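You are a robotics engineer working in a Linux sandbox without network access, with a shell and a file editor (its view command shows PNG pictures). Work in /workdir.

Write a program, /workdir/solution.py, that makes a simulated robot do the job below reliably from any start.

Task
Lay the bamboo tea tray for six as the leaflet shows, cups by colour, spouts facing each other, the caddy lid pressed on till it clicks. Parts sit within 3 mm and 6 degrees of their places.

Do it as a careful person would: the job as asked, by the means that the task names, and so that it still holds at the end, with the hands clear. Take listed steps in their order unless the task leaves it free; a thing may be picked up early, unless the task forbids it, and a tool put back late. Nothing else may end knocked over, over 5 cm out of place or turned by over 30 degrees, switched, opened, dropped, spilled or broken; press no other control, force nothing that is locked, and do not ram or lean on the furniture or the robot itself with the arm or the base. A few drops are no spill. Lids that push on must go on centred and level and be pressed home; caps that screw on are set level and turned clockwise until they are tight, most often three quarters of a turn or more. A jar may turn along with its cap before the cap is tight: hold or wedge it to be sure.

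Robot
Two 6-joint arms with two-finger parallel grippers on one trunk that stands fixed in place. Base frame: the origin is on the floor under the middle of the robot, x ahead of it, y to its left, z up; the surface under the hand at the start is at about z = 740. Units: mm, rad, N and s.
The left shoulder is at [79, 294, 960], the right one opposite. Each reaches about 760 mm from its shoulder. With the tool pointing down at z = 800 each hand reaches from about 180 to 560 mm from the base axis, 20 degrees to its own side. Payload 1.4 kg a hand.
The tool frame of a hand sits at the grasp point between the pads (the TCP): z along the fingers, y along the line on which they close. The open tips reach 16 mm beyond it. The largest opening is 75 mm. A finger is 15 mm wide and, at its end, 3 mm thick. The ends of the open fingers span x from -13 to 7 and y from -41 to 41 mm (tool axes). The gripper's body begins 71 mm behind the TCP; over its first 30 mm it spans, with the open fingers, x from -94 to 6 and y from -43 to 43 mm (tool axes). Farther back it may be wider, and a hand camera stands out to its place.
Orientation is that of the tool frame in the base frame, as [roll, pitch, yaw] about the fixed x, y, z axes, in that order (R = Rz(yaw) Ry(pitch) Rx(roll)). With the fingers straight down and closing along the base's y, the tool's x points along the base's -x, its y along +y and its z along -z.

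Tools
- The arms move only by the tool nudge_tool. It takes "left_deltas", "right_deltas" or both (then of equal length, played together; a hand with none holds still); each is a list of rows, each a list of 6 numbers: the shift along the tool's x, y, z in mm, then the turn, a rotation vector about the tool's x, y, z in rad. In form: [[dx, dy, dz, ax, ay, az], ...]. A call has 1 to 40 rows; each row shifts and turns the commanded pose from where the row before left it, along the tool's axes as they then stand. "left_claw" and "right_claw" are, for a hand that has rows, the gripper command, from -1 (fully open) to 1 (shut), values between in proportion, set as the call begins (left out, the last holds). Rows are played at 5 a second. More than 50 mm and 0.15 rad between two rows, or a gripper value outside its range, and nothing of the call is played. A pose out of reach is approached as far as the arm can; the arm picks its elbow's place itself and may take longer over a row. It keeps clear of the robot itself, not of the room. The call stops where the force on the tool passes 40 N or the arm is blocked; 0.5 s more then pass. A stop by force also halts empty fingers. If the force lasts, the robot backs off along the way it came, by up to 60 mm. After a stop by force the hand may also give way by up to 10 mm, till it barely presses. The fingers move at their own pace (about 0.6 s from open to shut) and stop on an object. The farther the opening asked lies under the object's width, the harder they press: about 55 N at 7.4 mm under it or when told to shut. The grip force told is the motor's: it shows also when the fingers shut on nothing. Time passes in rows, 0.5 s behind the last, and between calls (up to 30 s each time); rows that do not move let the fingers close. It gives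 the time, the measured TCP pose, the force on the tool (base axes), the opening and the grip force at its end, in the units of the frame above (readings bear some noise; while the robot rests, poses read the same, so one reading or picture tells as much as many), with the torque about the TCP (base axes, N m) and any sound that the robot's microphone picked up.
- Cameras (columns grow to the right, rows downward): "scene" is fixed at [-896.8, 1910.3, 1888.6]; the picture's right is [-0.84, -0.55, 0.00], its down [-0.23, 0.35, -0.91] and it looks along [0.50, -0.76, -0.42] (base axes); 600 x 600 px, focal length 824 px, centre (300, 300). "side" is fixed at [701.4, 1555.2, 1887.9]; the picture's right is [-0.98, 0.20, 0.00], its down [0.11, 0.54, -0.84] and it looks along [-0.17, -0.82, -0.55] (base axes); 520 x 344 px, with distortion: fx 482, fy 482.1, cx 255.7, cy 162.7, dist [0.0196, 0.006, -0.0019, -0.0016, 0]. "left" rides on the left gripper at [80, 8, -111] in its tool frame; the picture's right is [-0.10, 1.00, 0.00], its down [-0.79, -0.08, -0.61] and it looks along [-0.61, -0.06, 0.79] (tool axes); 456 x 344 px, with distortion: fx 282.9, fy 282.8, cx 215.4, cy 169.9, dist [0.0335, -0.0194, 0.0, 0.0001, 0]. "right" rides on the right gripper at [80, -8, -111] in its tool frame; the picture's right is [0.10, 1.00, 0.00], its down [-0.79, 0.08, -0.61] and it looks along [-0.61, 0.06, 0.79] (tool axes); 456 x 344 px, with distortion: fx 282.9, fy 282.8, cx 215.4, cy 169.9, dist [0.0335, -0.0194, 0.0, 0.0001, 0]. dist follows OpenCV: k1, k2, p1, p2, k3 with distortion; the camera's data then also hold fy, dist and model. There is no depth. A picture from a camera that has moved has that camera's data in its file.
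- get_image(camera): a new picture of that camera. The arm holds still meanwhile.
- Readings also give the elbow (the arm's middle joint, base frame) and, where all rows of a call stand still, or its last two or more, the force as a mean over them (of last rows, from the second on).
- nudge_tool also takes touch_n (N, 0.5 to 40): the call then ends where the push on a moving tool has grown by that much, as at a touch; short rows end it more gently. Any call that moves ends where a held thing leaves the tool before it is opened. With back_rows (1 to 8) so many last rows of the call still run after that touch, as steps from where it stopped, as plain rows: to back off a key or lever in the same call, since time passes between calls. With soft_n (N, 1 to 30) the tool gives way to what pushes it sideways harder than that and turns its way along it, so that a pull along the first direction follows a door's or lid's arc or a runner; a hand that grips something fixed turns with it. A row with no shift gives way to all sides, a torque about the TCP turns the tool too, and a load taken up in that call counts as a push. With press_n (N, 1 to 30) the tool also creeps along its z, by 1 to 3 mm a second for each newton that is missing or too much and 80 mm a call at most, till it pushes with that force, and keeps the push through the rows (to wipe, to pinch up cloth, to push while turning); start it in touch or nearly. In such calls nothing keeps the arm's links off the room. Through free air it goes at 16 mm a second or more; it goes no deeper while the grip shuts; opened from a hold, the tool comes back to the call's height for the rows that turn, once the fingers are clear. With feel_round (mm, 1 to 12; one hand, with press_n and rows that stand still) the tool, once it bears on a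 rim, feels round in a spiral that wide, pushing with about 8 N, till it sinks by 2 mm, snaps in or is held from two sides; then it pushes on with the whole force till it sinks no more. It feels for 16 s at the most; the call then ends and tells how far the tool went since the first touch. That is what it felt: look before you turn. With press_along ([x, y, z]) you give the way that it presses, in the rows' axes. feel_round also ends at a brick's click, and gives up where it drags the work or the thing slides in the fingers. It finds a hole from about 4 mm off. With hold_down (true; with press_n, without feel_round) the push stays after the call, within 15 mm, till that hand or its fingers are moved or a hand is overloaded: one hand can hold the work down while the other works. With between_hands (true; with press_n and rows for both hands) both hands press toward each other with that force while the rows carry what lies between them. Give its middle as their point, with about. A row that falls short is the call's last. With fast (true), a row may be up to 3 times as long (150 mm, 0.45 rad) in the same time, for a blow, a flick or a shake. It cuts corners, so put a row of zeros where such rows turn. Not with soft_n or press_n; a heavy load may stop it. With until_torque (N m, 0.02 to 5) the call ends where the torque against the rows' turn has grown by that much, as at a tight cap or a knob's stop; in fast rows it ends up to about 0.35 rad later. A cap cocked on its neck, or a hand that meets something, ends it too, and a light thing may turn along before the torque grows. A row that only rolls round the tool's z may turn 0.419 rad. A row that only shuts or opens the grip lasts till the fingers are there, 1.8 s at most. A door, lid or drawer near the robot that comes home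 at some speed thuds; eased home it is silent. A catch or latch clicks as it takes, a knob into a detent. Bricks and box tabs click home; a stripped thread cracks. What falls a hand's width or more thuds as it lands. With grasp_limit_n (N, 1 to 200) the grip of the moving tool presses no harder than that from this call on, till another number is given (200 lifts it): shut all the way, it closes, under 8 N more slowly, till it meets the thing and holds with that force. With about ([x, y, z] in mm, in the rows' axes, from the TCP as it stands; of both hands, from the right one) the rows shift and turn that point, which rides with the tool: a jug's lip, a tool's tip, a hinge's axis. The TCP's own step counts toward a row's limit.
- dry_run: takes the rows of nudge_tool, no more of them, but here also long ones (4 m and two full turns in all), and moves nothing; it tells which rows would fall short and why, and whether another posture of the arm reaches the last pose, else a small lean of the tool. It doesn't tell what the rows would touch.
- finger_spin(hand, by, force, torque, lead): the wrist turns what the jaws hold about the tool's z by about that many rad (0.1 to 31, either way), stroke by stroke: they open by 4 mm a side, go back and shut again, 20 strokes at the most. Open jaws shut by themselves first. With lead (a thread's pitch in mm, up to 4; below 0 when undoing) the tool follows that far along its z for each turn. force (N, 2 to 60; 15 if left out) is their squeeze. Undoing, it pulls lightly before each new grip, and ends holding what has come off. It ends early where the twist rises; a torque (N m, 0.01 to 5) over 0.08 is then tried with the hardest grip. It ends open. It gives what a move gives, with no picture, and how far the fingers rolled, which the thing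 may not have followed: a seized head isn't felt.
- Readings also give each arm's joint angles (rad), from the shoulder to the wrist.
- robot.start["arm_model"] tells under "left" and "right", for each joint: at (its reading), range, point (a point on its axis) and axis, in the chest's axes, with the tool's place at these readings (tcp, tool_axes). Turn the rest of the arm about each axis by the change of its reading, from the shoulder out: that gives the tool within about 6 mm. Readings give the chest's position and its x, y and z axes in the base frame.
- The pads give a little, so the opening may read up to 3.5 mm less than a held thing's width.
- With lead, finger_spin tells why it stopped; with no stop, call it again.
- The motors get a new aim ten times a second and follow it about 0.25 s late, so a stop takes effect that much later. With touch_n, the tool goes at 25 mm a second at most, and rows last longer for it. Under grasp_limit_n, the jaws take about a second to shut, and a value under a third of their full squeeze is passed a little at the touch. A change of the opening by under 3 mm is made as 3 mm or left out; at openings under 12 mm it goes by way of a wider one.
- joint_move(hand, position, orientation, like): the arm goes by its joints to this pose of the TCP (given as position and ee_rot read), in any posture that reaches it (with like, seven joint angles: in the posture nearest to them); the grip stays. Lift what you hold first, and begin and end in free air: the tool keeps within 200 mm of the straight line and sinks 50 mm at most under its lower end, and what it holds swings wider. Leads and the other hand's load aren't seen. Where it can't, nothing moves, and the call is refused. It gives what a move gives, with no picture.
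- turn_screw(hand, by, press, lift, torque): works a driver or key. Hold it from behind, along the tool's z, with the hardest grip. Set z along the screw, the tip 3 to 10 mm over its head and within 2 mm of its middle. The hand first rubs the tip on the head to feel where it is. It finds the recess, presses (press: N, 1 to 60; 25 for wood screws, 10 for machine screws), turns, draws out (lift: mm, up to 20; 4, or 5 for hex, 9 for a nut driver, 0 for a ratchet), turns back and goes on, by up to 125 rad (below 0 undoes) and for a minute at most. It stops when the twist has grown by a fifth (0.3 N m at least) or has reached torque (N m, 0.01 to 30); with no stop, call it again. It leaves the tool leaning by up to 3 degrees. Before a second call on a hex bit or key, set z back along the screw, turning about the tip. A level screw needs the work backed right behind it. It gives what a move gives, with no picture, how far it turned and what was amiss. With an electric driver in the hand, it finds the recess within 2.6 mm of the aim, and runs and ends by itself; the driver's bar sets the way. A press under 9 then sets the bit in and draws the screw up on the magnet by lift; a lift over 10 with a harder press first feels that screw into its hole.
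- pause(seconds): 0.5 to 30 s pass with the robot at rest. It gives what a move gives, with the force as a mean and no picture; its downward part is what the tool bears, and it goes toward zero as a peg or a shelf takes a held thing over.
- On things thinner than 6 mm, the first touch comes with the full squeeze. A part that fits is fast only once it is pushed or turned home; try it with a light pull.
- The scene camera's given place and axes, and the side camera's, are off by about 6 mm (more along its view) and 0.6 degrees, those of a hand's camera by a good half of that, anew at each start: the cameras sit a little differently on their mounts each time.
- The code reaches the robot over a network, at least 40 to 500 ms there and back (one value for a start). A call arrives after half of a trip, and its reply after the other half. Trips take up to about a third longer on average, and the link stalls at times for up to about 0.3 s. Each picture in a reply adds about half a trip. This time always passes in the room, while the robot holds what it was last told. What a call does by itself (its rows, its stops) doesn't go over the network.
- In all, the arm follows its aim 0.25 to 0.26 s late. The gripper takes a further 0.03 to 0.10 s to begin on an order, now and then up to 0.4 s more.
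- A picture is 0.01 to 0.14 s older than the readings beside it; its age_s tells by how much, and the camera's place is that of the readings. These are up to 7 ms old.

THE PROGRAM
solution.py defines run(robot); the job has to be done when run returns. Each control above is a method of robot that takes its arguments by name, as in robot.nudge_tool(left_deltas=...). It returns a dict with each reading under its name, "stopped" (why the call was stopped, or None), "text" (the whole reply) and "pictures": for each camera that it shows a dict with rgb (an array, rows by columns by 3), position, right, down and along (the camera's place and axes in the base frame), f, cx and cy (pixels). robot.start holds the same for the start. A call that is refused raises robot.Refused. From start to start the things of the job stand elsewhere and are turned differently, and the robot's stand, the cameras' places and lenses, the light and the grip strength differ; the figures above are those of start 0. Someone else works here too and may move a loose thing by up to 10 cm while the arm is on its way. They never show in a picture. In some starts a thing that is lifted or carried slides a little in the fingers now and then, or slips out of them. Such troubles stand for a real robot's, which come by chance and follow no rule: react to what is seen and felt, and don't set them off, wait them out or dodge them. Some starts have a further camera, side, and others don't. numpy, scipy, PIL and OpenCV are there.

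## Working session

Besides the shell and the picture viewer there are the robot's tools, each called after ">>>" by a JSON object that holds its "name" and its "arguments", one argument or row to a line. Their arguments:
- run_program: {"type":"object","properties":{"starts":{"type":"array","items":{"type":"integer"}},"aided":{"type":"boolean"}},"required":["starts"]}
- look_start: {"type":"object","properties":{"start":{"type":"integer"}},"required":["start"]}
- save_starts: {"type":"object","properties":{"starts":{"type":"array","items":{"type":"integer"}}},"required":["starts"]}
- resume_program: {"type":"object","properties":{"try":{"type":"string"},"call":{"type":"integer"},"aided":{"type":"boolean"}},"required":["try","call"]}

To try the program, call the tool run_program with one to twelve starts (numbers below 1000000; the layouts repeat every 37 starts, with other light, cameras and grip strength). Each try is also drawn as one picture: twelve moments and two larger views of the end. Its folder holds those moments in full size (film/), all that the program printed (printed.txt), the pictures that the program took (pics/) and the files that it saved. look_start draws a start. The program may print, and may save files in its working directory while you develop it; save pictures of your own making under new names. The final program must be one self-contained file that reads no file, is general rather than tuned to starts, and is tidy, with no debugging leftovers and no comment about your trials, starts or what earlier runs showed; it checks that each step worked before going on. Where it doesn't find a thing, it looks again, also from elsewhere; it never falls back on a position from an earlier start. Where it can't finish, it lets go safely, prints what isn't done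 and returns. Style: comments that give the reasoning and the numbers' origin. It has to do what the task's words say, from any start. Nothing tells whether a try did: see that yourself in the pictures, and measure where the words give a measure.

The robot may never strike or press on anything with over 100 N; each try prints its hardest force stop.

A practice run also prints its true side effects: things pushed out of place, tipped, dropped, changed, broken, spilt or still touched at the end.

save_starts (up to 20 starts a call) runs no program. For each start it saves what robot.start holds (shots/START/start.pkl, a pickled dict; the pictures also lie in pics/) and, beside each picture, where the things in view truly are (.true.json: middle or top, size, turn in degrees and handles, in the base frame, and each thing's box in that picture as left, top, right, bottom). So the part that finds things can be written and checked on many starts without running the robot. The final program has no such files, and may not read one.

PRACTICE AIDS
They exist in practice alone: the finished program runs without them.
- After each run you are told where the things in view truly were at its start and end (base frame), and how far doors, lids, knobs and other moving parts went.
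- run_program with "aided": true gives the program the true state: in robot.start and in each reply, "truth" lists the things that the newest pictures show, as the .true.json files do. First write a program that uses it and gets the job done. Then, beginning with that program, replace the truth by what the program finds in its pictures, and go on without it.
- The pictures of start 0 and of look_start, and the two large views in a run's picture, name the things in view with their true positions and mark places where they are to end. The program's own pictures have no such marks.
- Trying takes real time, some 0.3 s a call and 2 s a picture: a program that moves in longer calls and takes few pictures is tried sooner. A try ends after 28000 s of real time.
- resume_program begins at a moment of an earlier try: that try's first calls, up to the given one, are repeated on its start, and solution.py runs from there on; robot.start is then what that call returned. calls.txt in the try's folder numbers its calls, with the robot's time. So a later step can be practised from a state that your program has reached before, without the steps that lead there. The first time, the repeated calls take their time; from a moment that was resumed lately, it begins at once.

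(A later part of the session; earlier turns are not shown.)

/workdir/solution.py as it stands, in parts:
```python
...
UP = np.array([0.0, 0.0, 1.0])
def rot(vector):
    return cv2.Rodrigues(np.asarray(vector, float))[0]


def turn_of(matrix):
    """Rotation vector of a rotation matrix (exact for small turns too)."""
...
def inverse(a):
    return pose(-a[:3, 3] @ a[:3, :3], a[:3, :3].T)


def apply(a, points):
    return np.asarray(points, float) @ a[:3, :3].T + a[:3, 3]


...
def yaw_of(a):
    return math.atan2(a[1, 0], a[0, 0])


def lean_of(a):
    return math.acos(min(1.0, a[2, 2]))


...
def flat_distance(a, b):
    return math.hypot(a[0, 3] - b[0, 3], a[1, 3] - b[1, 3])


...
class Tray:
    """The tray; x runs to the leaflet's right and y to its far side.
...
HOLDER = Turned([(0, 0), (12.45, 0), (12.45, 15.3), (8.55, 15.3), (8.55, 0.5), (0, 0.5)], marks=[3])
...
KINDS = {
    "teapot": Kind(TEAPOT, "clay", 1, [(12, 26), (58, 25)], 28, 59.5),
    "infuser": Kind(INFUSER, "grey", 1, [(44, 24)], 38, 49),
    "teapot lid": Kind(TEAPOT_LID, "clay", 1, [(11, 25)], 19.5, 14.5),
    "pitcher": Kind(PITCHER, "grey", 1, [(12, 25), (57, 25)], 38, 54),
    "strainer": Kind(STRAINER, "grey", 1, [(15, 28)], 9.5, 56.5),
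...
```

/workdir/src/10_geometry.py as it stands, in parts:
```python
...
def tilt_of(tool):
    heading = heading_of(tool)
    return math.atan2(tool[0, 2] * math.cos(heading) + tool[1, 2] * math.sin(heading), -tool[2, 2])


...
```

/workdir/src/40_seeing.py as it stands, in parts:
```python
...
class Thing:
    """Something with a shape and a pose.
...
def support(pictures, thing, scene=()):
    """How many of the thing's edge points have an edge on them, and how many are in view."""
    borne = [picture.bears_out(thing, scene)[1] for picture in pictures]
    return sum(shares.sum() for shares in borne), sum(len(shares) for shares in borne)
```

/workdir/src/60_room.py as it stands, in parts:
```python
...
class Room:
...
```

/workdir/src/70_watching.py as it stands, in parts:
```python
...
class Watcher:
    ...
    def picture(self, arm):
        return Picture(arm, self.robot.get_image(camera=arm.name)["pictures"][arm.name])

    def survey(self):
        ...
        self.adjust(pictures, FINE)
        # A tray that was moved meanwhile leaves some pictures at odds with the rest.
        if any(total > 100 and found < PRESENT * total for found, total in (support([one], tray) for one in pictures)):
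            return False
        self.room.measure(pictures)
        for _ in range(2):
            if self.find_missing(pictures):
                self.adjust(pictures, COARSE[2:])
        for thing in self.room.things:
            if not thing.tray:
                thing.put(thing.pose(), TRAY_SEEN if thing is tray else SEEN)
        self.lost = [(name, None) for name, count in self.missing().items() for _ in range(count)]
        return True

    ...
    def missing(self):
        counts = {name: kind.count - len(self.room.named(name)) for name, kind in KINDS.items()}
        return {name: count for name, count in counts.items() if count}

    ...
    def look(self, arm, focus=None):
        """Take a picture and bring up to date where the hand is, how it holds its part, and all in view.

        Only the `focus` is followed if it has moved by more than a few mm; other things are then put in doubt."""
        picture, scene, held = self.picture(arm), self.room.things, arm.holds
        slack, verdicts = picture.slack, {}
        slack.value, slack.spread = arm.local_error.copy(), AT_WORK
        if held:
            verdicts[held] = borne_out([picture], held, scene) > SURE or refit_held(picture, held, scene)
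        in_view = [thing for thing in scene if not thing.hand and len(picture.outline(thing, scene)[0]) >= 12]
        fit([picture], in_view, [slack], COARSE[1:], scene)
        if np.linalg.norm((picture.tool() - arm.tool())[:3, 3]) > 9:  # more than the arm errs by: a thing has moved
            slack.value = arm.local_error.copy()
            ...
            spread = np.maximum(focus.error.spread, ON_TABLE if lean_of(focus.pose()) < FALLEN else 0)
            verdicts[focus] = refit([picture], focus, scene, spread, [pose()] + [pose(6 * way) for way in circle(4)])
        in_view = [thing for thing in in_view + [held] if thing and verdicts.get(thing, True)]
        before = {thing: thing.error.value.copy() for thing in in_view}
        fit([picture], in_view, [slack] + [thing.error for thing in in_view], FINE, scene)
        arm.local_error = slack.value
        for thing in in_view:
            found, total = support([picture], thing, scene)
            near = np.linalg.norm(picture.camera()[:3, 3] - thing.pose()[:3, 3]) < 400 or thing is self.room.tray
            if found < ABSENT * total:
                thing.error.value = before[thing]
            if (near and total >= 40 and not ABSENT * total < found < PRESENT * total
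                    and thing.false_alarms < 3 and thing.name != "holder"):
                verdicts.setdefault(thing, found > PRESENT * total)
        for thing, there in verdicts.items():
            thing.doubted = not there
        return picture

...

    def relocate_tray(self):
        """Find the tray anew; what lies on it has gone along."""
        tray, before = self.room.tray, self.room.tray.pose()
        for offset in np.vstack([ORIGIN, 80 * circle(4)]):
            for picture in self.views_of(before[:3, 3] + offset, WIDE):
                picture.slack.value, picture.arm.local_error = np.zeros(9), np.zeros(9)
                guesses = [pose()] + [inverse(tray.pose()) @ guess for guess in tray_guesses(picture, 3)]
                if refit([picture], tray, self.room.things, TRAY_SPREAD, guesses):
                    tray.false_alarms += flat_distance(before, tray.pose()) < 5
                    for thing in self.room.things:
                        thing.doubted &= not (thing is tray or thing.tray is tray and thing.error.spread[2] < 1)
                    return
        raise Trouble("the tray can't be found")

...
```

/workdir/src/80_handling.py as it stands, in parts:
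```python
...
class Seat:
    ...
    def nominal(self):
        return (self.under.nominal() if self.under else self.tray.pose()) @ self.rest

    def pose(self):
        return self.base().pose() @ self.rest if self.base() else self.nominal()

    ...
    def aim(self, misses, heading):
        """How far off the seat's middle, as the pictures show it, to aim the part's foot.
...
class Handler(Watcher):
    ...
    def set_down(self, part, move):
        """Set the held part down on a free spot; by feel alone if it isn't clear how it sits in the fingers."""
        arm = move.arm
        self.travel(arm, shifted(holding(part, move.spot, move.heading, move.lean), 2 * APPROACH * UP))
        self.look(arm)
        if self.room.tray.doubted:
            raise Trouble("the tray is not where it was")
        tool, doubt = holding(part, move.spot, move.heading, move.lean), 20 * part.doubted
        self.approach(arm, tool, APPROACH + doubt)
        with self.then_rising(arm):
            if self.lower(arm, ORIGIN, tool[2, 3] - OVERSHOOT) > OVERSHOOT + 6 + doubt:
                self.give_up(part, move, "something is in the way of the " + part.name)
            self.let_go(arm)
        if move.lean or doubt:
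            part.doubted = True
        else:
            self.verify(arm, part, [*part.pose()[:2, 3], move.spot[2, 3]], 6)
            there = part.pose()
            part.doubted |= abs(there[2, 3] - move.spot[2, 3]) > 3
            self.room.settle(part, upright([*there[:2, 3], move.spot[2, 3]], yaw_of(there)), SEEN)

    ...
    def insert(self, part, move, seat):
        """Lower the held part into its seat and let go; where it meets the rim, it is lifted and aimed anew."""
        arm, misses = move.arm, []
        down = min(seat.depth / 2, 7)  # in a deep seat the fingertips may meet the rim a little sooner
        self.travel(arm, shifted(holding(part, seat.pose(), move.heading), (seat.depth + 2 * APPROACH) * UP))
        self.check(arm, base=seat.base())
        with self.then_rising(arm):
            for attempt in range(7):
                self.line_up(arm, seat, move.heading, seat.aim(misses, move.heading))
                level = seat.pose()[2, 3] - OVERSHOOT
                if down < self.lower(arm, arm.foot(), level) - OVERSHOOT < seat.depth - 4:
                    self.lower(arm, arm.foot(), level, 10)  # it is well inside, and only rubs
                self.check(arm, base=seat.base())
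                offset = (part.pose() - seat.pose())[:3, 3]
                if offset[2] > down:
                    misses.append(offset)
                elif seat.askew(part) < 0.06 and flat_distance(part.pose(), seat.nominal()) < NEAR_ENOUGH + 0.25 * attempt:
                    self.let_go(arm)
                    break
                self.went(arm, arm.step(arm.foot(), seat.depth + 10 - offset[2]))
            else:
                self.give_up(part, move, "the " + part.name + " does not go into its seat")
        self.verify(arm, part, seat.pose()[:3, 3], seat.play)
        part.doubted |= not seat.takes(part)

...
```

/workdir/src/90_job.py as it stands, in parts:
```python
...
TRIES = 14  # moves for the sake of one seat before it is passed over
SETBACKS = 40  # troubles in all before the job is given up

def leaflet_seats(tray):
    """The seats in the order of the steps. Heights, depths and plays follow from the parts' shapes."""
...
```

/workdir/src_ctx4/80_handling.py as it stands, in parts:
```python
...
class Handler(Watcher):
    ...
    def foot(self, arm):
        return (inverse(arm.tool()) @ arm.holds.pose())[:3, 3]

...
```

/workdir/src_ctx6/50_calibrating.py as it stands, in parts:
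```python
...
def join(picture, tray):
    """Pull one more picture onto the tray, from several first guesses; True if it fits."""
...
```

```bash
            if seat.part and not (supported and seat.part in self.room.things and seat.takes(seat.part, 1.25)):
                seat.part = None
                self.clicked &= seat.name != "caddy lid"
            for part in self.loose_parts() if supported and not seat.part else []:
                if seat.takes(part):
                    seat.part, there = part, part.pose()
                    self.room.settle(part, shifted(there, (seat.pose() - there)[2, 3] * UP), SEEN)

    def undone(self):
        return [seat for seat in self.seats if not seat.part or (seat.name == "caddy lid" and not self.clicked)]

    def work(self):
        """Fill the seats in their order, looking and planning anew after anything that goes wrong."""
        for seat in self.seats:
            seat.tries = 0
        while self.setbacks < SETBACKS:
            try:
                self.take_stock()
                seats = [seat for seat in self.undone() if seat.tries < TRIES and (seat.base() or not seat.under)]
                if not seats:
                    return
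                seat = seats[0]
                seat.tries += 1
                if seat.part and not any(arm.holds for arm in self.arms):
                    self.close_caddy(seat)
                elif not self.serve(seat):
                    seat.tries = TRIES
            except Trouble as trouble:
                self.setbacks += 1
                print(f"Trying again, as {trouble}.")

    def close_caddy(self, seat):
        seat.tries += 3
        self.clicked = self.press(seat)
        if self.clicked:
            self.room.settle(seat.part, shifted(seat.part.pose(), -LID_TRAVEL * UP), SEEN)

    def empty_hands(self):
        """Set down what a hand still holds: on a free spot, or failing that on whatever is under it."""
        for arm in self.arms:
            for _ in range(3):
                with contextlib.suppress(Trouble):
                    if arm.holds and (move := self.plan(arm.holds)).cost < np.inf:
                        self.set_down(arm.holds, move)
            if arm.holds:
                with contextlib.suppress(Trouble), self.then_rising(arm):
                    arm.holds.doubted = True
                    self.lower(arm, arm.foot(), TABLE - OVERSHOOT, 8)
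                    self.let_go(arm)

    def inspect(self):
        """Look the tray over, quarter by quarter."""
        for x, y in ((-80, 70), (-60, -60), (60, -60), (80, 70)):
            self.views_of(apply(self.room.tray.pose(), [x, y, 45]), CLOSE)
        self.take_stock()

    def do(self):
        if not any(self.survey() for _ in range(3)):
            print("Not done: the tray was not found.")
            return
        self.seats = leaflet_seats(self.room.tray)
        for _ in range(3):
            self.work()
            self.empty_hands()
            with contextlib.suppress(Trouble):
                self.inspect()
            if not self.undone():
                break
        for arm in self.arms:
            with contextlib.suppress(Trouble):
                self.drive(arm, arm.park)
        undone = ["the click of the " * bool(seat.part) + seat.name for seat in self.undone()]
        print("Not done: " + ", ".join(undone) + "." if undone else "The tray is laid.")


def run(robot):
    Job(robot).do()
EOF
python3 - <<'EOF'
import re
def sub(f, a, b, n=1):
    s = open(f).read(); assert s.count(a) >= 1, (f, a); open(f, 'w').write(s.replace(a, b) if n == 0 else s.replace(a, b, n))
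sub('src/40_seeing.py', "        self.false_alarms = 0\n", "        self.doubted = False  # a picture did not show it where it was\n        self.false_alarms = 0\n")
sub('src/55_finding.py', """# Spreads of poses: of the tray and of a part as last seen, of a part known only to stand on a level
# surface, of one in the fingers, of one just let go, and of one that may have fallen.""", """# Spreads of poses: of the tray and of a part as last seen, of a part known only to stand on a level
# surface, of one in the fingers or seen lying, of one just let go, and of one that may have fallen.""")
sub('src/55_finding.py', "IN_HAND = (2,", "IN_HAND = LYING = (2,")
sub('src/60_room.py', "    def area(self):", "    def named(self, name):\n        return [thing for thing in self.things if thing.name == name]\n\n    def area(self):")
sub('src/60_room.py', "    def beside_tray(self, points):", """    def top_under(self, point):
        columns = self.columns()
        return columns[np.hypot(*(columns[:, :2] - point[:2]).T) < columns[:, 3], 2].max(initial=self.floor_under(point))

    def beside_tray(self, points):""")
sub('src/65_planning.py', "FALLEN = 0.3 ", "DEAD_END = 100.0  # the cost of a spot from which no way leads on\nFALLEN = 0.3 ")
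sub('src/65_planning.py', "min(onward.cost, 100)", "min(onward.cost, DEAD_END)", 0)
sub('src/65_planning.py', "def by_way_of_spot(room, part, pick_costs, put_costs, on_deck=False, lean=0.0):", "def by_way_of_spot(room, part, spots, pick_costs, put_costs, lean):")
sub('src/65_planning.py', "    for spot in free_spots(room, part, on_deck):\n", "    for spot in spots:\n")
sub('src/65_planning.py', "def laying_move(room, part, lean):", "def laying_move(room, part, spots, lean):")
sub('src/65_planning.py', "    for spot in free_spots(room, part)[:8]:\n", "    for spot in [spot for spot in spots if spot[2, 3] == TABLE][:8]:\n")
sub('src/65_planning.py', "def free_spots(room, part, on_deck=False):", "def free_spots(room, part, on_deck):")
EOF
cat rep.py lib.py smoke.py mksnap.py
```

```text
# development: rebuild a job's state at a logged look
from lib import *
_src=open('/workdir/devdrv.py').read();exec(_src[_src.index('def snap(j)'):_src.index('def _wrap(')]);_T={'n':0,'t':0}
class Run:
    def __init__(s,name):
        s.dir=glob.glob(f'/workdir/runs/{name}')[0];s.L=pickle.load(open(s.dir+'/log.pkl','rb'))
        s.looks={e['after']['n']:e for e in s.L if e['kind']=='look' and 'after' in e}
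        calls=[int(l.split()[0]) for l in open(s.dir+'/calls.txt') if 'get_image' in l]
        fs=sorted((f for f in glob.glob(s.dir+'/pics/*.json') if '/000_' not in f and 'true' not in f),key=lambda f:int(os.path.basename(f).split('_')[0]))
        s.files=dict(zip(calls,fs))
    def data(s,n):
        d=json.load(open(s.files[n]));d['rgb']=np.ascontiguousarray(cv2.imread(s.files[n][:-4]+'png')[:,:,::-1]);return d
    def job(s,n,when='after'):
        j=Job(FakeRobot());e=s.looks[n];restore(j,pickle.loads(pickle.dumps(e[when])));a=j.arms[e['arm']=='right']
        j.picture=lambda arm:Picture(arm,s.data(n));p=j.picture(a);p.slack.value=a.local_error.copy()
        return j,a,p,(None if e['focus'] is None else j.room.things[e['focus']])
    def show(s,n,k=1.0,**kw):
        j,a,p,f=s.job(n);im=draw(p,j.room.things,j.room.things,k=k,**kw);cv2.putText(im,str(n),(4,14),0,.5,(255,255,0),1);return im
# development: load src/*.py into one namespace, plus drawing helpers
import glob,pickle,json,time,os,sys
for _f in sorted(glob.glob('/workdir/src/*.py')): exec(compile(open(_f).read(),_f,'exec'))
np.set_printoptions(precision=2,suppress=True,linewidth=190)
class FakeRobot:
    def __init__(s): s.start=pickle.load(open('/workdir/shots/0/start.pkl','rb'))
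def mkarms():
    r=FakeRobot();return {h:Arm(r,h) for h in('left','right')}
def told_q(a,d):
    u,_,vt=np.linalg.svd(np.array([d['right'],d['down'],d['along']]).T)
    return a.joints(pose(d['position'],u@vt)@inverse(a.told_mount))
def load_survey(path):
    L=pickle.load(open(path,'rb'));arms=mkarms();P=[]
    for l in L:
        a=arms[l['h']];a.width=l['w']
        if 'q' in l: a.q=l['q']-np.eye(6)[0]*(BACKLASH*np.sign(l['lead'][0]) if '/008' in path else 0)
        else: a.q=told_q(a,l['pic'])
        p=Picture(a,l['pic']);p.log=l;P.append(p)
    return arms,P
def truth(s):
    seen={}
    for f in glob.glob(f'/workdir/shots/{s%37}/pics/*.true.json'):
        for t in json.load(open(f))['things']: seen[(t['name'],tuple(t['centre']))]=t
    return list(seen.values())
def draw(p,things,scene=(),k=1,around=None,w=110,gamma=.75,size=None,mask=False):
    rgb=p.rgb
    if mask: rgb=np.where(p.free[...,None]>0,rgb,rgb//2+np.array([0,0,60],'u1'))
    if around is not None:
        tool=p.tool();c=apply(inverse(p.camera())@around.pose(tool),around.shape.middle);x,y=p.project(c)
        w=w or 2.15*around.shape.ball*283/c[2]
        k=(size/w) if size else k
        M=np.array([[-k,0,k*(x+w/2)],[0,-k,k*(y+w/2)]]);sh=(size or int(w*k),)*2
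    else:
        H,W=rgb.shape[:2];M=np.array([[-k,0,k*(W-1)],[0,-k,k*(H-1)]],float);sh=(int(W*k),int(H*k))
    im=cv2.warpAffine((255*(rgb/255.)**gamma).astype('u1'),M,sh,flags=cv2.INTER_CUBIC)
    for t in things:
        _,px,_=p.outline(t,scene)
        for u in px@M[:,:2].T+M[:,2]:
            if np.all(abs(u)<3000): cv2.circle(im,tuple(np.round(u*8).astype(int).tolist()),7,(0,255,255),-1,cv2.LINE_AA,3)
    return im
def sheet(ims,n,name='/workdir/v/a.png'):
    ims=list(ims)
    while len(ims)%n: ims.append(ims[0]*0)
    cv2.imwrite(name,np.vstack([np.hstack(ims[i:i+n]) for i in range(0,len(ims),n)])[:,:,::-1])
SV=[1,2,5,6,11,12,13,16,17,20,21,23]
def ray(p,uv):
    xy=(np.array(uv,float)-p.centre)/p.focal;x=xy.copy();k=p.distortion
    for _ in range(4): r2=(x**2).sum(-1,keepdims=True);x=xy/(1+k[0]*r2+k[1]*r2*r2)
    C=p.camera();d=C[:3,:3]@np.r_[x,1];return C[:3,3],d/np.linalg.norm(d)
def tri(obs):
    A=0;b=0
    for p,uv in obs:
        o,d=ray(p,uv);M=np.eye(3)-np.outer(d,d);A=A+M;b=b+M@o
    return np.linalg.solve(A,b)
def sideview(p,T,half=40,top=80,k=4,axis=None,prof=None):
    C=p.camera();d=T[:3,3]-C[:3,3];up=T[:3,2]
    e=np.cross(d,up) if axis is None else axis;e/=np.linalg.norm(e)
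    rs=np.arange(-half,half,1/k);zs=np.arange(top,-10,-1/k)
    X=T[:3,3]+rs[None,:,None]*e+zs[:,None,None]*up
    im=p.colours(p.project(apply(inverse(C),X)),p.rgb);im=(255*(im/255.)**.7).astype('u1')
    for r in range(-half//10*10,half,10):
        for z in range(0,top,10): cv2.circle(im,(int((r+half)*k),int((top-z)*k)),2 if r==0 or z==0 else 1,(0,255,255),-1)
    if prof is not None:
        for sg in(1,-1): cv2.polylines(im,[np.int32(np.c_[(sg*prof[:,0]+half)*k,(top-prof[:,1])*k]*8)],False,(255,255,0),1,cv2.LINE_AA,3)
    return im
def plot(series,w=420,h=260,title='',lines=True):
    """series: list of (x,y,colour)"""
    im=np.full((h,w,3),255,'u1');X=np.concatenate([s[0] for s in series]);Y=np.concatenate([s[1] for s in series])
    x0,x1,y0,y1=X.min(),X.max(),Y.min(),Y.max();f=lambda x,y:np.c_[(np.asarray(x)-x0)/(x1-x0+1e-9)*(w-50)+40,h-20-(np.asarray(y)-y0)/(y1-y0+1e-9)*(h-40)].astype(np.int32)
    if y0<0<y1: cv2.polylines(im,[f([x0,x1],[0,0])],False,(190,190,190))
    for x,y,c in series:
        if lines: cv2.polylines(im,[f(x,y)],False,c,1,cv2.LINE_AA)
        for u in f(x,y): cv2.circle(im,tuple(u.tolist()),2,c,-1)
    for t,u in(('%.3g'%y1,(0,24)),('%.3g'%y0,(0,h-20)),('%.3g'%x0,(35,h-4)),('%.3g'%x1,(w-45,h-4)),(title,(70,12))): cv2.putText(im,t,u,0,.42,(0,0,0),1,cv2.LINE_AA)
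    return im
import pickle,numpy as np,runpy,os
os.chdir('/tmp')
class R:
    class Refused(Exception):pass
    start=pickle.load(open('/workdir/shots/0/start.pkl','rb'))
    def nudge_tool(s,**k): return dict(s.start,stopped=None)
    def pause(s,**k): return dict(s.start,stopped=None)
runpy.run_path('/workdir/solution.py')['run'](R());print('ok')
# mksnap.py run look_n|fill:seat [extra.py]  -> snap.py (embeds the snapshot)
import sys,pickle,base64,zlib
L=pickle.load(open(f'/workdir/runs/{sys.argv[1]}/log.pkl','rb'))
if sys.argv[2].startswith('fill:'): s=[e['before'] for e in L if e['kind']=='fill' and e['seat']==int(sys.argv[2][5:])][0]
else: s=[e['after'] for e in L if e['kind']=='look' and 'after' in e and e['after']['n']==int(sys.argv[2])][0]
print('call',s['n'])
open('/workdir/snap.py','w').write('import base64,zlib\nSNAP=pickle.loads(zlib.decompress(base64.b64decode(%r)))\n_T["n"]=SNAP["n"]\n'%base64.b64encode(zlib.compress(pickle.dumps(s)))+''.join(open(f).read() for f in sys.argv[3:]))
```

```bash
cd /workdir && python3 - <<'EOF'
def sub(f, a, b, n=1):
    s = open(f).read(); assert s.count(a) >= 1, (f, a); open(f, 'w').write(s.replace(a, b) if n == 0 else s.replace(a, b, n))
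sub('src/70_watching.py', """        for thing, there in verdicts.items():
            thing.doubted = not there
""", """        tray.doubted = not verdicts.pop(tray, not tray.doubted)
        for thing, there in verdicts.items():
            if not (thing.tray and tray.doubted):
                thing.doubted = not there
""")
sub('src/70_watching.py', "picture, scene, held = self.picture(arm), self.room.things, arm.holds", "picture, scene, tray, held = self.picture(arm), self.room.things, self.room.tray, arm.holds")
sub('src/70_watching.py', "< 400 or thing is self.room.tray", "< 400 or thing is tray")
sub('src/70_watching.py', """                    for thing in self.room.things:
                        thing.doubted &= not (thing is tray or thing.tray is tray and thing.error.spread[2] < 1)
""", """                    tray.doubted = False
""")
sub('src/80_handling.py', "move.lean), 2 * APPROACH * UP))", "move.lean), APPROACH * UP))")
sub('src/80_handling.py', "(seat.depth + 2 * APPROACH) * UP", "(seat.depth + APPROACH) * UP")
EOF
cat > devdrv.py <<'EOF'


# ---- development driver (not part of the final program) ----
import pickle, traceback, time as _time
np.set_printoptions(precision=1, suppress=True, linewidth=200)
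_LOG = []; _T = {"t": 0.0, "n": 0, "cap": 1900}; _OUT = []; _PR = []
class _Cap(BaseException): pass
def say(*a):
    _OUT.append("%6.1f #%d " % (_T["t"], _T["n"]) + " ".join(str(x) for x in a))
def _flush():
    open("dev.txt", "w").write("\n".join(_OUT) + "\n"); pickle.dump(_LOG, open("log.pkl", "wb"))
_print = print
def print(*a):
    say("PRINT", *a); _PR.append(" ".join(a))
class _Rob:
    def __init__(s, r): s._r = r; s.start = r.start; s.Refused = r.Refused
    def __getattr__(s, k):
        def f(**kw):
            if _T["t"] > _T["cap"]: raise _Cap()
            r = getattr(s._r, k)(**kw); _T["n"] += 1; _T["t"] = r.get("time_s", _T["t"])
            extra = [l for l in r["text"].split("\n") if ":" not in l or l.startswith(("sound", "heard"))]
            if r["stopped"] or (extra and k != "get_image"): say("  REPLY", r["stopped"], extra)
            return r
        return f
def snap(j):
    T = j.room.things if j.room else []
    ix = lambda t: T.index(t) if t in T else None
    return dict(n=_T["n"], t=_T["t"],
        arms=[dict(q=a.q, goal=a.goal, command=a.command, trail=a.trail, width=a.width, local=a.local_error.copy(), mount=a.mount_error.value.copy(), joint=a.joint_error.value.copy(), colour=a.table_colour, holds=ix(a.holds)) for a in j.arms],
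        things=[(t.name, t.rest, t.error.value.copy(), t.error.spread, t.hand and t.hand.name, bool(t.tray), t.false_alarms, t.doubted) for t in T],
        room={k: v for k, v in vars(j.room).items() if k not in ("tray", "things")} if j.room else None,
        clicked=j.clicked, seats=[ix(s.part) for s in j.seats])
def restore(j, s):
    arms = {a.name: a for a in j.arms}; T = []
    for name, rest, val, spread, hand, tray, fa, *d in s["things"]:
        t = Thing(name, Tray() if name == "tray" else HOLDER if name == "holder" else KINDS[name].shape, rest, spread, arms.get(hand), T[0] if tray else None)
        t.error.value = val.copy(); t.false_alarms = fa; t.doubted = bool(d and d[0]); T.append(t)
    j.room = Room(T[0]); j.room.things = T; vars(j.room).update(s["room"]); j.seats = leaflet_seats(T[0])
    for a, d in zip(j.arms, s["arms"]):
        a.q, a.width, a.local_error, a.table_colour = d["q"], d["width"], np.r_[d["local"], 0, 0, 0][:9], d["colour"]
        a.goal, a.command, a.trail = d["goal"], d["command"], d.get("trail", d["goal"])
        a.mount_error.value, a.joint_error.value = d["mount"], d["joint"]; a.holds = None if d["holds"] is None else T[d["holds"]]
    for seat, i in zip(j.seats, s["seats"]): seat.part = None if i is None else T[i]
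    j.clicked = s.get("clicked", False)
def _wrap(cls, name, before=None, after=None):
    old = getattr(cls, name)
    def f(self, *a, **k):
        c = before(self, *a, **k) if before else None
        r = old(self, *a, **k)
        if after: after(self, r, c, *a, **k)
        return r
    setattr(cls, name, f)
def _lb(j, arm, focus=None):
    e = dict(kind="look", arm=arm.name, focus=j.room.things.index(focus) if focus else None, before=snap(j)); _LOG.append(e)
    return e, arm.tool(), focus and focus.pose(), arm.holds and inverse(arm.tool()) @ arm.holds.pose()
def _la(j, pic, c, arm, focus=None):
    e, tool, f0, h0 = c; e["after"] = snap(j); S = j.room.things; pic.number = _T["n"]
    txt = "  look tool%s" % (arm.tool() - tool)[:3, 3]
    if focus: txt += " focus%s sup %d/%d" % ((focus.pose() - f0)[:3, 3], *support([pic], focus, S))
    if arm.holds:
        h = inverse(arm.tool()) @ arm.holds.pose()
        txt += " held%s%s sup %d/%d" % ((h - h0)[:3, 3], np.degrees(turn_of(h[:3, :3] @ h0[:3, :3].T)), *support([pic], arm.holds, S))
        if _T.get("seat"):
            o = arm.holds.pose(); g = _T["seat"].pose(); d = (o - g)[:3, 3] @ rot([0, 0, arm.q[0]])
            txt += " | over seat(rad,tan,z)%s lean %.1f" % (d - _T["seat"].depth * UP, np.degrees(lean_of(o)))
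    say(txt, "tray %d/%d" % support([pic], S[0], S), [t.name for t in S if t.doubted] or "")
_wrap(Watcher, "look", _lb, _la)
def _pa(j, m, c, p, seat=None):
    _T["seat"] = seat if m.spot is None else None
    say("PLAN", p.name, p.pose()[:3, 3], "held" if p.hand else "", m.arm and m.arm.name, "cost %.1f" % m.cost, "" if m.grasp is None else "tilt %.2f" % tilt_of(m.grasp), "" if m.spot is None else "via %s lean %.2f" % (m.spot[:3, 3], m.lean), "RIGHTING" if m.heading is None else "")
_wrap(Job, "plan", None, _pa)
def _fb(j, seat):
    _LOG.append(dict(kind="fill", seat=j.seats.index(seat), before=snap(j))); _flush()
_wrap(Job, "serve", _fb)
_wrap(Arm, "grip", None, lambda a, r, c, w, **k: say("  grip", round(w), "->", a.width, "force", a.force))
def _ca(a, r, c, goals, **k):
    e = (apply(a.tool(), a.foot()) - apply(a.aim(), a.foot())) @ rot([0, 0, a.q[0]])
    say("  move", len(goals), "err", e, "turn %.0f" % (1000 * np.linalg.norm(turn_of(a.tool()[:3, :3] @ a.aim()[:3, :3].T))))
_wrap(Arm, "follow", None, _ca)
def _sa(j, r, c, part, move, seat):
    o = inverse(seat.pose()) @ part.pose()
    say("SITS", part.name, not part.doubted, o[:3, 3], "nominal %.1f" % flat_distance(part.pose(), seat.nominal()), "lean %.1f" % np.degrees(lean_of(o)), "yaw %.1f" % np.degrees(yaw_of(o)) if part.shape.tubes else "", "hops", _T.get("hops"), "dips", _T.get("dips"))
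_wrap(Handler, "insert", lambda j, *a: _T.update(dips=0, hops=0), _sa)
_wrap(Handler, "line_up", lambda j, arm, seat, h, aim: (_T.update(dips=_T.get("dips", 0) + 1), say("  line up", aim, "q", 100 * arm.q)))
_wrap(Arm, "hop", lambda a, *r: _T.update(hops=_T.get("hops", 0) + 1))
_wrap(Handler, "lower", None, lambda j, r, c, *a: say("  lower %.1f" % r))
_wrap(Arm, "push", None, lambda a, r, c, p, f: say("  push", f, a.force))
_wrap(Handler, "press", None, lambda j, r, c, *a: say("PRESS", r))
_wrap(Watcher, "survey", None, lambda j, r, c: say("SURVEY", r, j.room and (j.missing(), j.room.tray.pose()[:2, 3], round(np.degrees(yaw_of(j.room.tray.pose()))))))
def _eb(j, p):
    _LOG.append(dict(kind="examine", name=p.name, pose=p.pose(), before=snap(j))); return p.pose()
_wrap(Watcher, "examine", _eb, lambda j, r, c, p: say("EXAMINED", p.name, r, c[:3, 3], "->", p.pose()[:3, 3], "lean %.0f" % np.degrees(lean_of(p.pose()))))
_wrap(Watcher, "relocate_tray", lambda j: j.room.tray.pose(), lambda j, r, c: say("TRAY", (j.room.tray.pose() - c)[:3, 3], "%.1f" % np.degrees(yaw_of(inverse(c) @ j.room.tray.pose()))))
_wrap(Watcher, "search", lambda j, *w: say("SEARCH", *w), lambda j, r, c, *w: say("SEARCHED", r, j.missing()))
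def run(robot):
    j = Job(_Rob(robot))
    try:
        DEV(j)
    except (Exception, _Cap):
        say(traceback.format_exc()); _print(traceback.format_exc()[-400:])
    _LOG.append(dict(kind="end", before=snap(j)))
    _flush(); _print("t=%.0f" % _T["t"], "troubles", len(_PR) - 1, _PR[-1:] )
def DEV(j): j.do()
EOF
./build.sh && python3 -m pyflakes solution.py 2>/dev/null | head; cat ev.py; ls runs | tail -5
```

```text
2460 solution.py
# ev.py run [skip-regex]: each PRINT with the look before it
import sys,re
L=open(f'/workdir/runs/{sys.argv[1]}/dev.txt').read().split('\n');skip=sys.argv[2] if len(sys.argv)>2 else 'xxxx';last=None
for i,l in enumerate(L):
    if 'PRINT' in l and not re.search(skip,l):
        prev=[m for m in L[max(0,i-6):i] if re.search('look|REPLY|SITS',m)][-1:]
        msg=l.split('PRINT')[1].replace(' Trying again, as the','').replace('; trying again','')
        if msg==last and not prev: continue
        last=msg
        print(l.split()[1],msg,'<=',re.sub(r' +',' ',prev[0][12:]).replace('over seat(rad,tan,z)','')[:150] if prev else '')
017_start2
017_start3
018_start0
018_start2
018_start3
```

>>> {"name": "run_program", "arguments": {
  "starts": [0,1,2,3]
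}}

```text
start 0: the program ran to its end; ended at 1554 s after 950 calls; force stops 0; side effects: none; picture: runs/019_start0/film.png
truly, at the start (base frame, mm): bamboo tea tray middle [410.0, -7.0, 759.0], turned -93.0 degrees; cup stand middle [296.0, 208.0, 748.0], turned 172.0 degrees; green tea cup middle [410.0, -292.0, 758.0], turned 169.0 degrees; cup stand middle [292.0, -222.0, 748.0], turned -31.0 degrees; white tea cup middle [395.0, 297.0, 758.0], turned -95.0 degrees; cup stand middle [409.0, 195.0, 748.0], turned -91.0 degrees; blue tea cup middle [500.0, -293.0, 758.0], turned -90.0 degrees; cup stand middle [397.0, -211.0, 748.0], turned -91.0 degrees; blue tea cup middle [465.0, 278.0, 758.0], turned -85.0 degrees; cup stand middle [491.0, 198.0, 748.0], turned -86.0 degrees; green tea cup middle [328.0, -315.0, 758.0], turned 147.0 degrees; cup stand middle [490.0, -218.0, 748.0], turned -94.0 degrees; white tea cup middle [287.0, 294.0, 758.0], turned -109.0 degrees; clay teapot middle [425.0, 388.0, 771.0], turned 16.0 degrees; tea infuser middle [308.0, 416.0, 762.0], turned -95.0 degrees; teapot lid middle [581.0, 226.0, 755.0], turned -87.0 degrees
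truly, at the end (base frame, mm): bamboo tea tray middle [410.0, -7.0, 759.0], turned -93.0 degrees; cup stand middle [317.0, 89.0, 764.0], turned 177.0 degrees; green tea cup middle [400.0, 87.0, 786.0], turned -151.0 degrees; cup stand middle [313.0, -2.0, 764.0], turned -18.0 degrees; white tea cup middle [395.0, -6.0, 786.0], turned -119.0 degrees; cup stand middle [394.0, -6.0, 764.0], turned -72.0 degrees; blue tea cup middle [389.0, -98.0, 786.0], turned -115.0 degrees; cup stand middle [308.0, -95.0, 764.0], turned -56.0 degrees; blue tea cup middle [317.0, 88.0, 786.0], turned -124.0 degrees; cup stand middle [390.0, -98.0, 764.0], turned -91.0 degrees; green tea cup middle [314.0, -2.0, 786.0], turned -170.0 degrees; cup stand middle [400.0, 86.0, 764.0], turned -96.0 degrees; white tea cup middle [308.0, -96.0, 786.0], turned -126.0 degrees; clay teapot middle [495.0, 74.0, 787.0], turned -94.0 degrees; tea infuser middle [494.0, 72.0, 798.0], turned 151.0 degrees; teapot lid middle [495.0, 72.0, 829.0], turned -113.0 degrees
t=1553 troubles 0 ['Not done: the click of the caddy lid.']

start 1: the program ran to its end; ended at 1211 s after 791 calls; force stops 0; side effects: none; picture: runs/019_start1/film.png
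truly, at the start (base frame, mm): bamboo tea tray middle [375.0, -55.0, 759.0], turned -90.0 degrees; cup stand middle [257.0, 140.0, 748.0], turned -86.0 degrees; green tea cup middle [300.0, -342.0, 758.0], turned 6.0 degrees; cup stand middle [260.0, -262.0, 748.0], turned -102.0 degrees; white tea cup middle [338.0, 241.0, 758.0], turned -71.0 degrees; cup stand middle [356.0, 151.0, 748.0], turned -81.0 degrees; blue tea cup middle [428.0, -345.0, 758.0], turned -88.0 degrees; cup stand middle [401.0, -266.0, 748.0], turned -108.0 degrees; blue tea cup middle [419.0, 245.0, 758.0], turned -96.0 degrees; cup stand middle [486.0, 352.0, 748.0], turned 5.0 degrees; green tea cup middle [194.0, -343.0, 758.0], turned -81.0 degrees; cup stand middle [485.0, -455.0, 748.0], turned 123.0 degrees; white tea cup middle [242.0, 239.0, 758.0], turned -112.0 degrees; clay teapot middle [681.0, 243.0, 771.0], turned -163.0 degrees; tea infuser middle [266.0, 325.0, 762.0], turned 128.0 degrees; teapot lid middle [477.0, 149.0, 755.0], turned 47.0 degrees
truly, at the end (base frame, mm): bamboo tea tray middle [375.0, -55.0, 759.0], turned -90.0 degrees; cup stand middle [277.0, 36.0, 764.0], turned -137.0 degrees; green tea cup middle [360.0, 37.0, 786.0], turned 97.0 degrees; cup stand middle [277.0, -148.0, 764.0], turned -109.0 degrees; white tea cup middle [338.0, 241.0, 758.0], turned -71.0 degrees; cup stand middle [360.0, -55.0, 764.0], turned -47.0 degrees; blue tea cup middle [361.0, -147.0, 786.0], turned -105.0 degrees; cup stand middle [361.0, -147.0, 764.0], turned -121.0 degrees; blue tea cup middle [278.0, 36.0, 786.0], turned -135.0 degrees; cup stand middle [360.0, 37.0, 764.0], turned -17.0 degrees; green tea cup middle [194.0, -343.0, 758.0], turned -81.0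 degrees; cup stand middle [277.0, -54.0, 764.0], turned 160.0 degrees; white tea cup middle [360.0, -56.0, 786.0], turned -112.0 degrees; clay teapot middle [457.0, 32.0, 787.0], turned -91.0 degrees; tea infuser middle [457.0, 29.0, 798.0], turned 74.0 degrees; teapot lid middle [457.0, 29.0, 829.0], turned 25.0 degrees
t=1211 troubles 40 ['Not done: green cup, white cup.']

start 2: the program ran to its end; ended at 1756 s after 921 calls; force stops 0; side effects: none; picture: runs/019_start2/film.png
truly, at the start (base frame, mm): bamboo tea tray middle [452.0, -16.0, 759.0], turned -89.0 degrees; cup stand middle [387.0, 189.0, 748.0], turned -106.0 degrees; green tea cup middle [408.0, -306.0, 758.0], turned -157.0 degrees; cup stand middle [389.0, -222.0, 748.0], turned -65.0 degrees; white tea cup middle [445.0, 297.0, 758.0], turned 36.0 degrees; cup stand middle [689.0, 294.0, 748.0], turned 114.0 degrees; blue tea cup middle [484.0, -326.0, 758.0], turned -90.0 degrees; cup stand middle [569.0, -388.0, 748.0], turned 152.0 degrees; blue tea cup middle [529.0, 415.0, 758.0], turned -50.0 degrees; cup stand middle [490.0, 203.0, 748.0], turned -80.0 degrees; green tea cup middle [286.0, -237.0, 758.0], turned -59.0 degrees; cup stand middle [497.0, -226.0, 748.0], turned -100.0 degrees; white tea cup middle [293.0, 303.0, 758.0], turned -117.0 degrees; clay teapot middle [392.0, 383.0, 771.0], turned 0.0 degrees; tea infuser middle [290.0, 402.0, 762.0], turned -35.0 degrees; teapot lid middle [585.0, 200.0, 755.0], turned 10.0 degrees
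truly, at the end (base frame, mm): bamboo tea tray middle [452.0, -16.0, 759.0], turned -89.0 degrees; cup stand middle [438.0, -17.0, 764.0], turned -120.0 degrees; green tea cup middle [437.0, 76.0, 786.0], turned -112.0 degrees; cup stand middle [358.0, -110.0, 764.0], turned -44.0 degrees; white tea cup middle [357.0, -111.0, 786.0], turned -16.0 degrees; cup stand middle [439.0, -109.0, 764.0], turned 62.0 degrees; blue tea cup middle [438.0, -109.0, 786.0], turned -112.0 degrees; cup stand middle [356.0, -17.0, 764.0], turned -170.0 degrees; blue tea cup middle [355.0, 74.0, 786.0], turned -154.0 degrees; cup stand middle [436.0, 75.0, 764.0], turned -96.0 degrees; green tea cup middle [357.0, -17.0, 786.0], turned -61.0 degrees; cup stand middle [355.0, 75.0, 764.0], turned -61.0 degrees; white tea cup middle [439.0, -17.0, 786.0], turned -123.0 degrees; clay teapot middle [532.0, 71.0, 787.0], turned -89.0 degrees; tea infuser middle [532.0, 70.0, 798.0], turned -155.0 degrees; teapot lid middle [433.0, 378.0, 755.0], turned 31.0 degrees
t=1756 troubles 4 ['Not done: infuser, teapot lid.']

start 3: the program ran to its end; ended at 1345 s after 791 calls; force stops 0; side effects: none; picture: runs/019_start3/film.png
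truly, at the start (base frame, mm): bamboo tea tray middle [472.0, 8.0, 759.0], turned -88.0 degrees; cup stand middle [344.0, 219.0, 748.0], turned -95.0 degrees; green tea cup middle [426.0, -327.0, 758.0], turned -84.0 degrees; cup stand middle [326.0, -189.0, 748.0], turned 91.0 degrees; white tea cup middle [436.0, 299.0, 758.0], turned 41.0 degrees; cup stand middle [651.0, 238.0, 748.0], turned 100.0 degrees; blue tea cup middle [504.0, -310.0, 758.0], turned -63.0 degrees; cup stand middle [456.0, -199.0, 748.0], turned -105.0 degrees; blue tea cup middle [603.0, 412.0, 758.0], turned 166.0 degrees; cup stand middle [477.0, 219.0, 748.0], turned -92.0 degrees; green tea cup middle [345.0, -305.0, 758.0], turned -126.0 degrees; cup stand middle [648.0, -351.0, 748.0], turned 24.0 degrees; white tea cup middle [330.0, 307.0, 758.0], turned 32.0 degrees; clay teapot middle [466.0, 394.0, 771.0], turned 15.0 degrees; tea infuser middle [348.0, 391.0, 762.0], turned -83.0 degrees; teapot lid middle [666.0, 138.0, 755.0], turned -76.0 degrees
truly, at the end (base frame, mm): bamboo tea tray middle [472.0, 8.0, 759.0], turned -88.0 degrees; cup stand middle [373.0, 97.0, 764.0], turned -101.0 degrees; green tea cup middle [456.0, 101.0, 786.0], turned -38.0 degrees; cup stand middle [376.0, 6.0, 764.0], turned 69.0 degrees; white tea cup middle [459.0, 7.0, 786.0], turned 6.0 degrees; cup stand middle [459.0, -83.0, 764.0], turned 63.0 degrees; blue tea cup middle [459.0, -84.0, 786.0], turned -83.0 degrees; cup stand middle [379.0, -87.0, 764.0], turned -74.0 degrees; blue tea cup middle [374.0, 97.0, 786.0], turned 115.0 degrees; cup stand middle [455.0, 100.0, 764.0], turned -84.0 degrees; green tea cup middle [376.0, 6.0, 786.0], turned -87.0 degrees; cup stand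 middle [458.0, 7.0, 764.0], turned 65.0 degrees; white tea cup middle [379.0, -88.0, 786.0], turned -3.0 degrees; clay teapot middle [553.0, 96.0, 787.0], turned -89.0 degrees; tea infuser middle [551.0, 95.0, 798.0], turned -156.0 degrees; teapot lid middle [516.0, 359.0, 755.0], turned -46.0 degrees
t=1345 troubles 1 ['Not done: infuser, teapot lid.']
```

```bash
cd /workdir && cat > sm.sh <<'EOF'
#!/bin/bash
# sm.sh run: the main lines of a try's log
grep -E "PLAN|SITS|PRINT|EXAMINED|PRESS|SEARCH|TRAY|SURVEY|REPLY" runs/$1/dev.txt | sed -E 's/ +/ /g; s/\[ /[/g; s/PRINT Trying again, as/!/' | cut -c1-${2:-150}
EOF
chmod +x sm.sh; ./sm.sh 019_start0 | grep -v PLAN
```

```text
 65.1 #41 SURVEY True ({}, array([409.7, -7.8]), -93)
 126.8 #70 SITS teapot True [-0.3 -0.2 0.1] nominal 0.3 lean 0.5 yaw 0.3 hops 3 dips 1
 262.1 #170 SITS infuser True [0.8 -1. 0.8] nominal 1.7 lean 0.4 hops 13 dips 5
 292.5 #191 SITS teapot lid True [-0.5 0.6 0.1] nominal 0.7 lean 0.4 hops 1 dips 1
 332.2 #216 SITS pitcher True [-0.7 0.1 0.2] nominal 0.7 lean 0.3 yaw 0.4 hops 2 dips 1
 370.9 #238 SITS strainer True [-0.5 0.4 0.9] nominal 1.6 lean 0.3 hops 1 dips 1
 421.5 #273 SITS caddy True [0.1 -0.3 0.5] nominal 0.3 lean 0.2 hops 7 dips 1
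 464.2 #300 REPLY None ['heard: snap']
 466.3 #302 SITS caddy lid True [-0.4 -0.1 0.1] nominal 0.7 lean 0.1 hops 4 dips 1
 486.8 #318 REPLY stopped in row 2 (right hand): the arm was blocked (hand on something outside); the commanded pose is now the measured one []
 488.9 #319 PRESS False
 498.7 #325 EXAMINED caddy lid True [505.4 -128.6 811.6] -> [505.2 -128.4 811.9] lean 0
 523.5 #341 PRESS False
 533.5 #347 EXAMINED caddy lid True [505.7 -128.6 810.8] -> [505.2 -128.7 811.5] lean 1
 556.3 #363 REPLY stopped in row 2 (right hand): the arm was blocked (hand on something outside); the commanded pose is now the measured one []
 558.4 #364 PRESS False
 567.8 #370 EXAMINED caddy lid True [505.5 -128.8 810.8] -> [505.1 -129. 811.6] lean 1
 592.1 #386 REPLY stopped in row 2 (right hand): the arm was blocked (hand on something outside); the commanded pose is now the measured one []
 594.2 #387 PRESS False
 604.0 #393 EXAMINED caddy lid True [505.3 -129.1 811. ] -> [505.1 -129.2 811.7] lean 1
 663.8 #430 SITS brush True [-0. -0.1 0.1] nominal 0.1 lean 0.6 hops 4 dips 1
 720.4 #463 SITS stand True [-0.3 0.4 0.3] nominal 0.5 lean 0.0 hops 4 dips 2
 768.0 #490 SITS stand True [-0.5 -0.2 0. ] nominal 0.6 lean 0.0 hops 2 dips 1
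 814.8 #517 SITS stand True [-0.4 -0.1 0.1] nominal 0.4 lean 0.0 hops 3 dips 1
 850.5 #540 SITS stand True [-0.2 -0.6 0. ] nominal 0.6 lean 0.0 hops 2 dips 1
 890.7 #565 SITS stand True [-0.4 0.7 0.2] nominal 0.8 lean 0.0 hops 2 dips 1
 924.2 #587 SITS stand True [0.8 -0.6 -0.3] nominal 1.0 lean 0.0 hops 1 dips 1
 962.6 #609 SITS green cup True [0.4 0.8 -0. ] nominal 1.9 lean 0.1 hops 2 dips 1
1015.6 #637 SITS white cup True [0.4 -0.4 0.8] nominal 0.5 lean 0.1 hops 4 dips 1
1061.5 #662 SITS blue cup True [-0.8 -0.2 0.1] nominal 0.7 lean 0.0 hops 2 dips 1
1105.4 #688 SITS blue cup True [-0.2 -0.7 0.5] nominal 1.3 lean 0.0 hops 2 dips 1
1145.2 #712 SITS green cup True [0.3 -0.4 0. ] nominal 1.1 lean 0.0 hops 2 dips 1
1189.4 #737 SITS white cup True [0.2 -0.6 0.8] nominal 1.3 lean 0.0 hops 2 dips 1
1228.4 #761 REPLY stopped in row 2 (right hand): the arm was blocked (hand on something outside); the commanded pose is now the measured one []
1230.5 #762 PRESS False
1241.4 #768 EXAMINED caddy lid True [505.4 -129. 810.5] -> [505. -129.3 811.6] lean 0
1269.9 #786 REPLY stopped in row 2 (right hand): the arm was blocked (hand on something outside); the commanded pose is now the measured one []
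1272.0 #787 PRESS False
1283.2 #793 EXAMINED caddy lid True [505.6 -128.8 810.4] -> [505.3 -129.2 811.4] lean 1
1306.1 #808 REPLY stopped in row 2 (right hand): the arm was blocked (hand on something outside); the commanded pose is now the measured one []
1308.4 #809 PRESS False
1319.4 #815 EXAMINED caddy lid True [505.5 -128.7 810.3] -> [505.2 -129.3 811.4] lean 1
1343.6 #831 REPLY stopped in row 2 (right hand): the arm was blocked (hand on something outside); the commanded pose is now the measured one []
1345.8 #832 PRESS False
1356.8 #838 EXAMINED caddy lid True [505.3 -129. 810.9] -> [505.3 -129.3 811.5] lean 1
1399.5 #863 REPLY stopped in row 2 (right hand): the arm was blocked (hand on something outside); the commanded pose is now the measured one []
1401.7 #864 PRESS False
1412.8 #870 EXAMINED caddy lid True [505.2 -129.1 811.1] -> [505.1 -129.4 811.7] lean 0
1435.9 #885 REPLY stopped in row 2 (right hand): the arm was blocked (hand on something outside); the commanded pose is now the measured one []
1438.1 #886 PRESS False
1449.1 #892 EXAMINED caddy lid True [505.5 -128.9 810.5] -> [505.2 -129.3 811.5] lean 1
1475.9 #909 REPLY stopped in row 2 (right hand): the arm was blocked (hand on something outside); the commanded pose is now the measured one []
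1478.0 #910 PRESS False
1489.6 #916 EXAMINED caddy lid True [505.6 -128.9 810.4] -> [505.3 -129.3 811.6] lean 1
1512.8 #931 REPLY stopped in row 2 (right hand): the arm was blocked (hand on something outside); the commanded pose is now the measured one []
1515.0 #932 PRESS False
1526.2 #938 EXAMINED caddy lid True [505.8 -128.9 810.5] -> [505.5 -129.3 811.4] lean 1
1553.4 #950 PRINT Not done: the click of the caddy lid.
```

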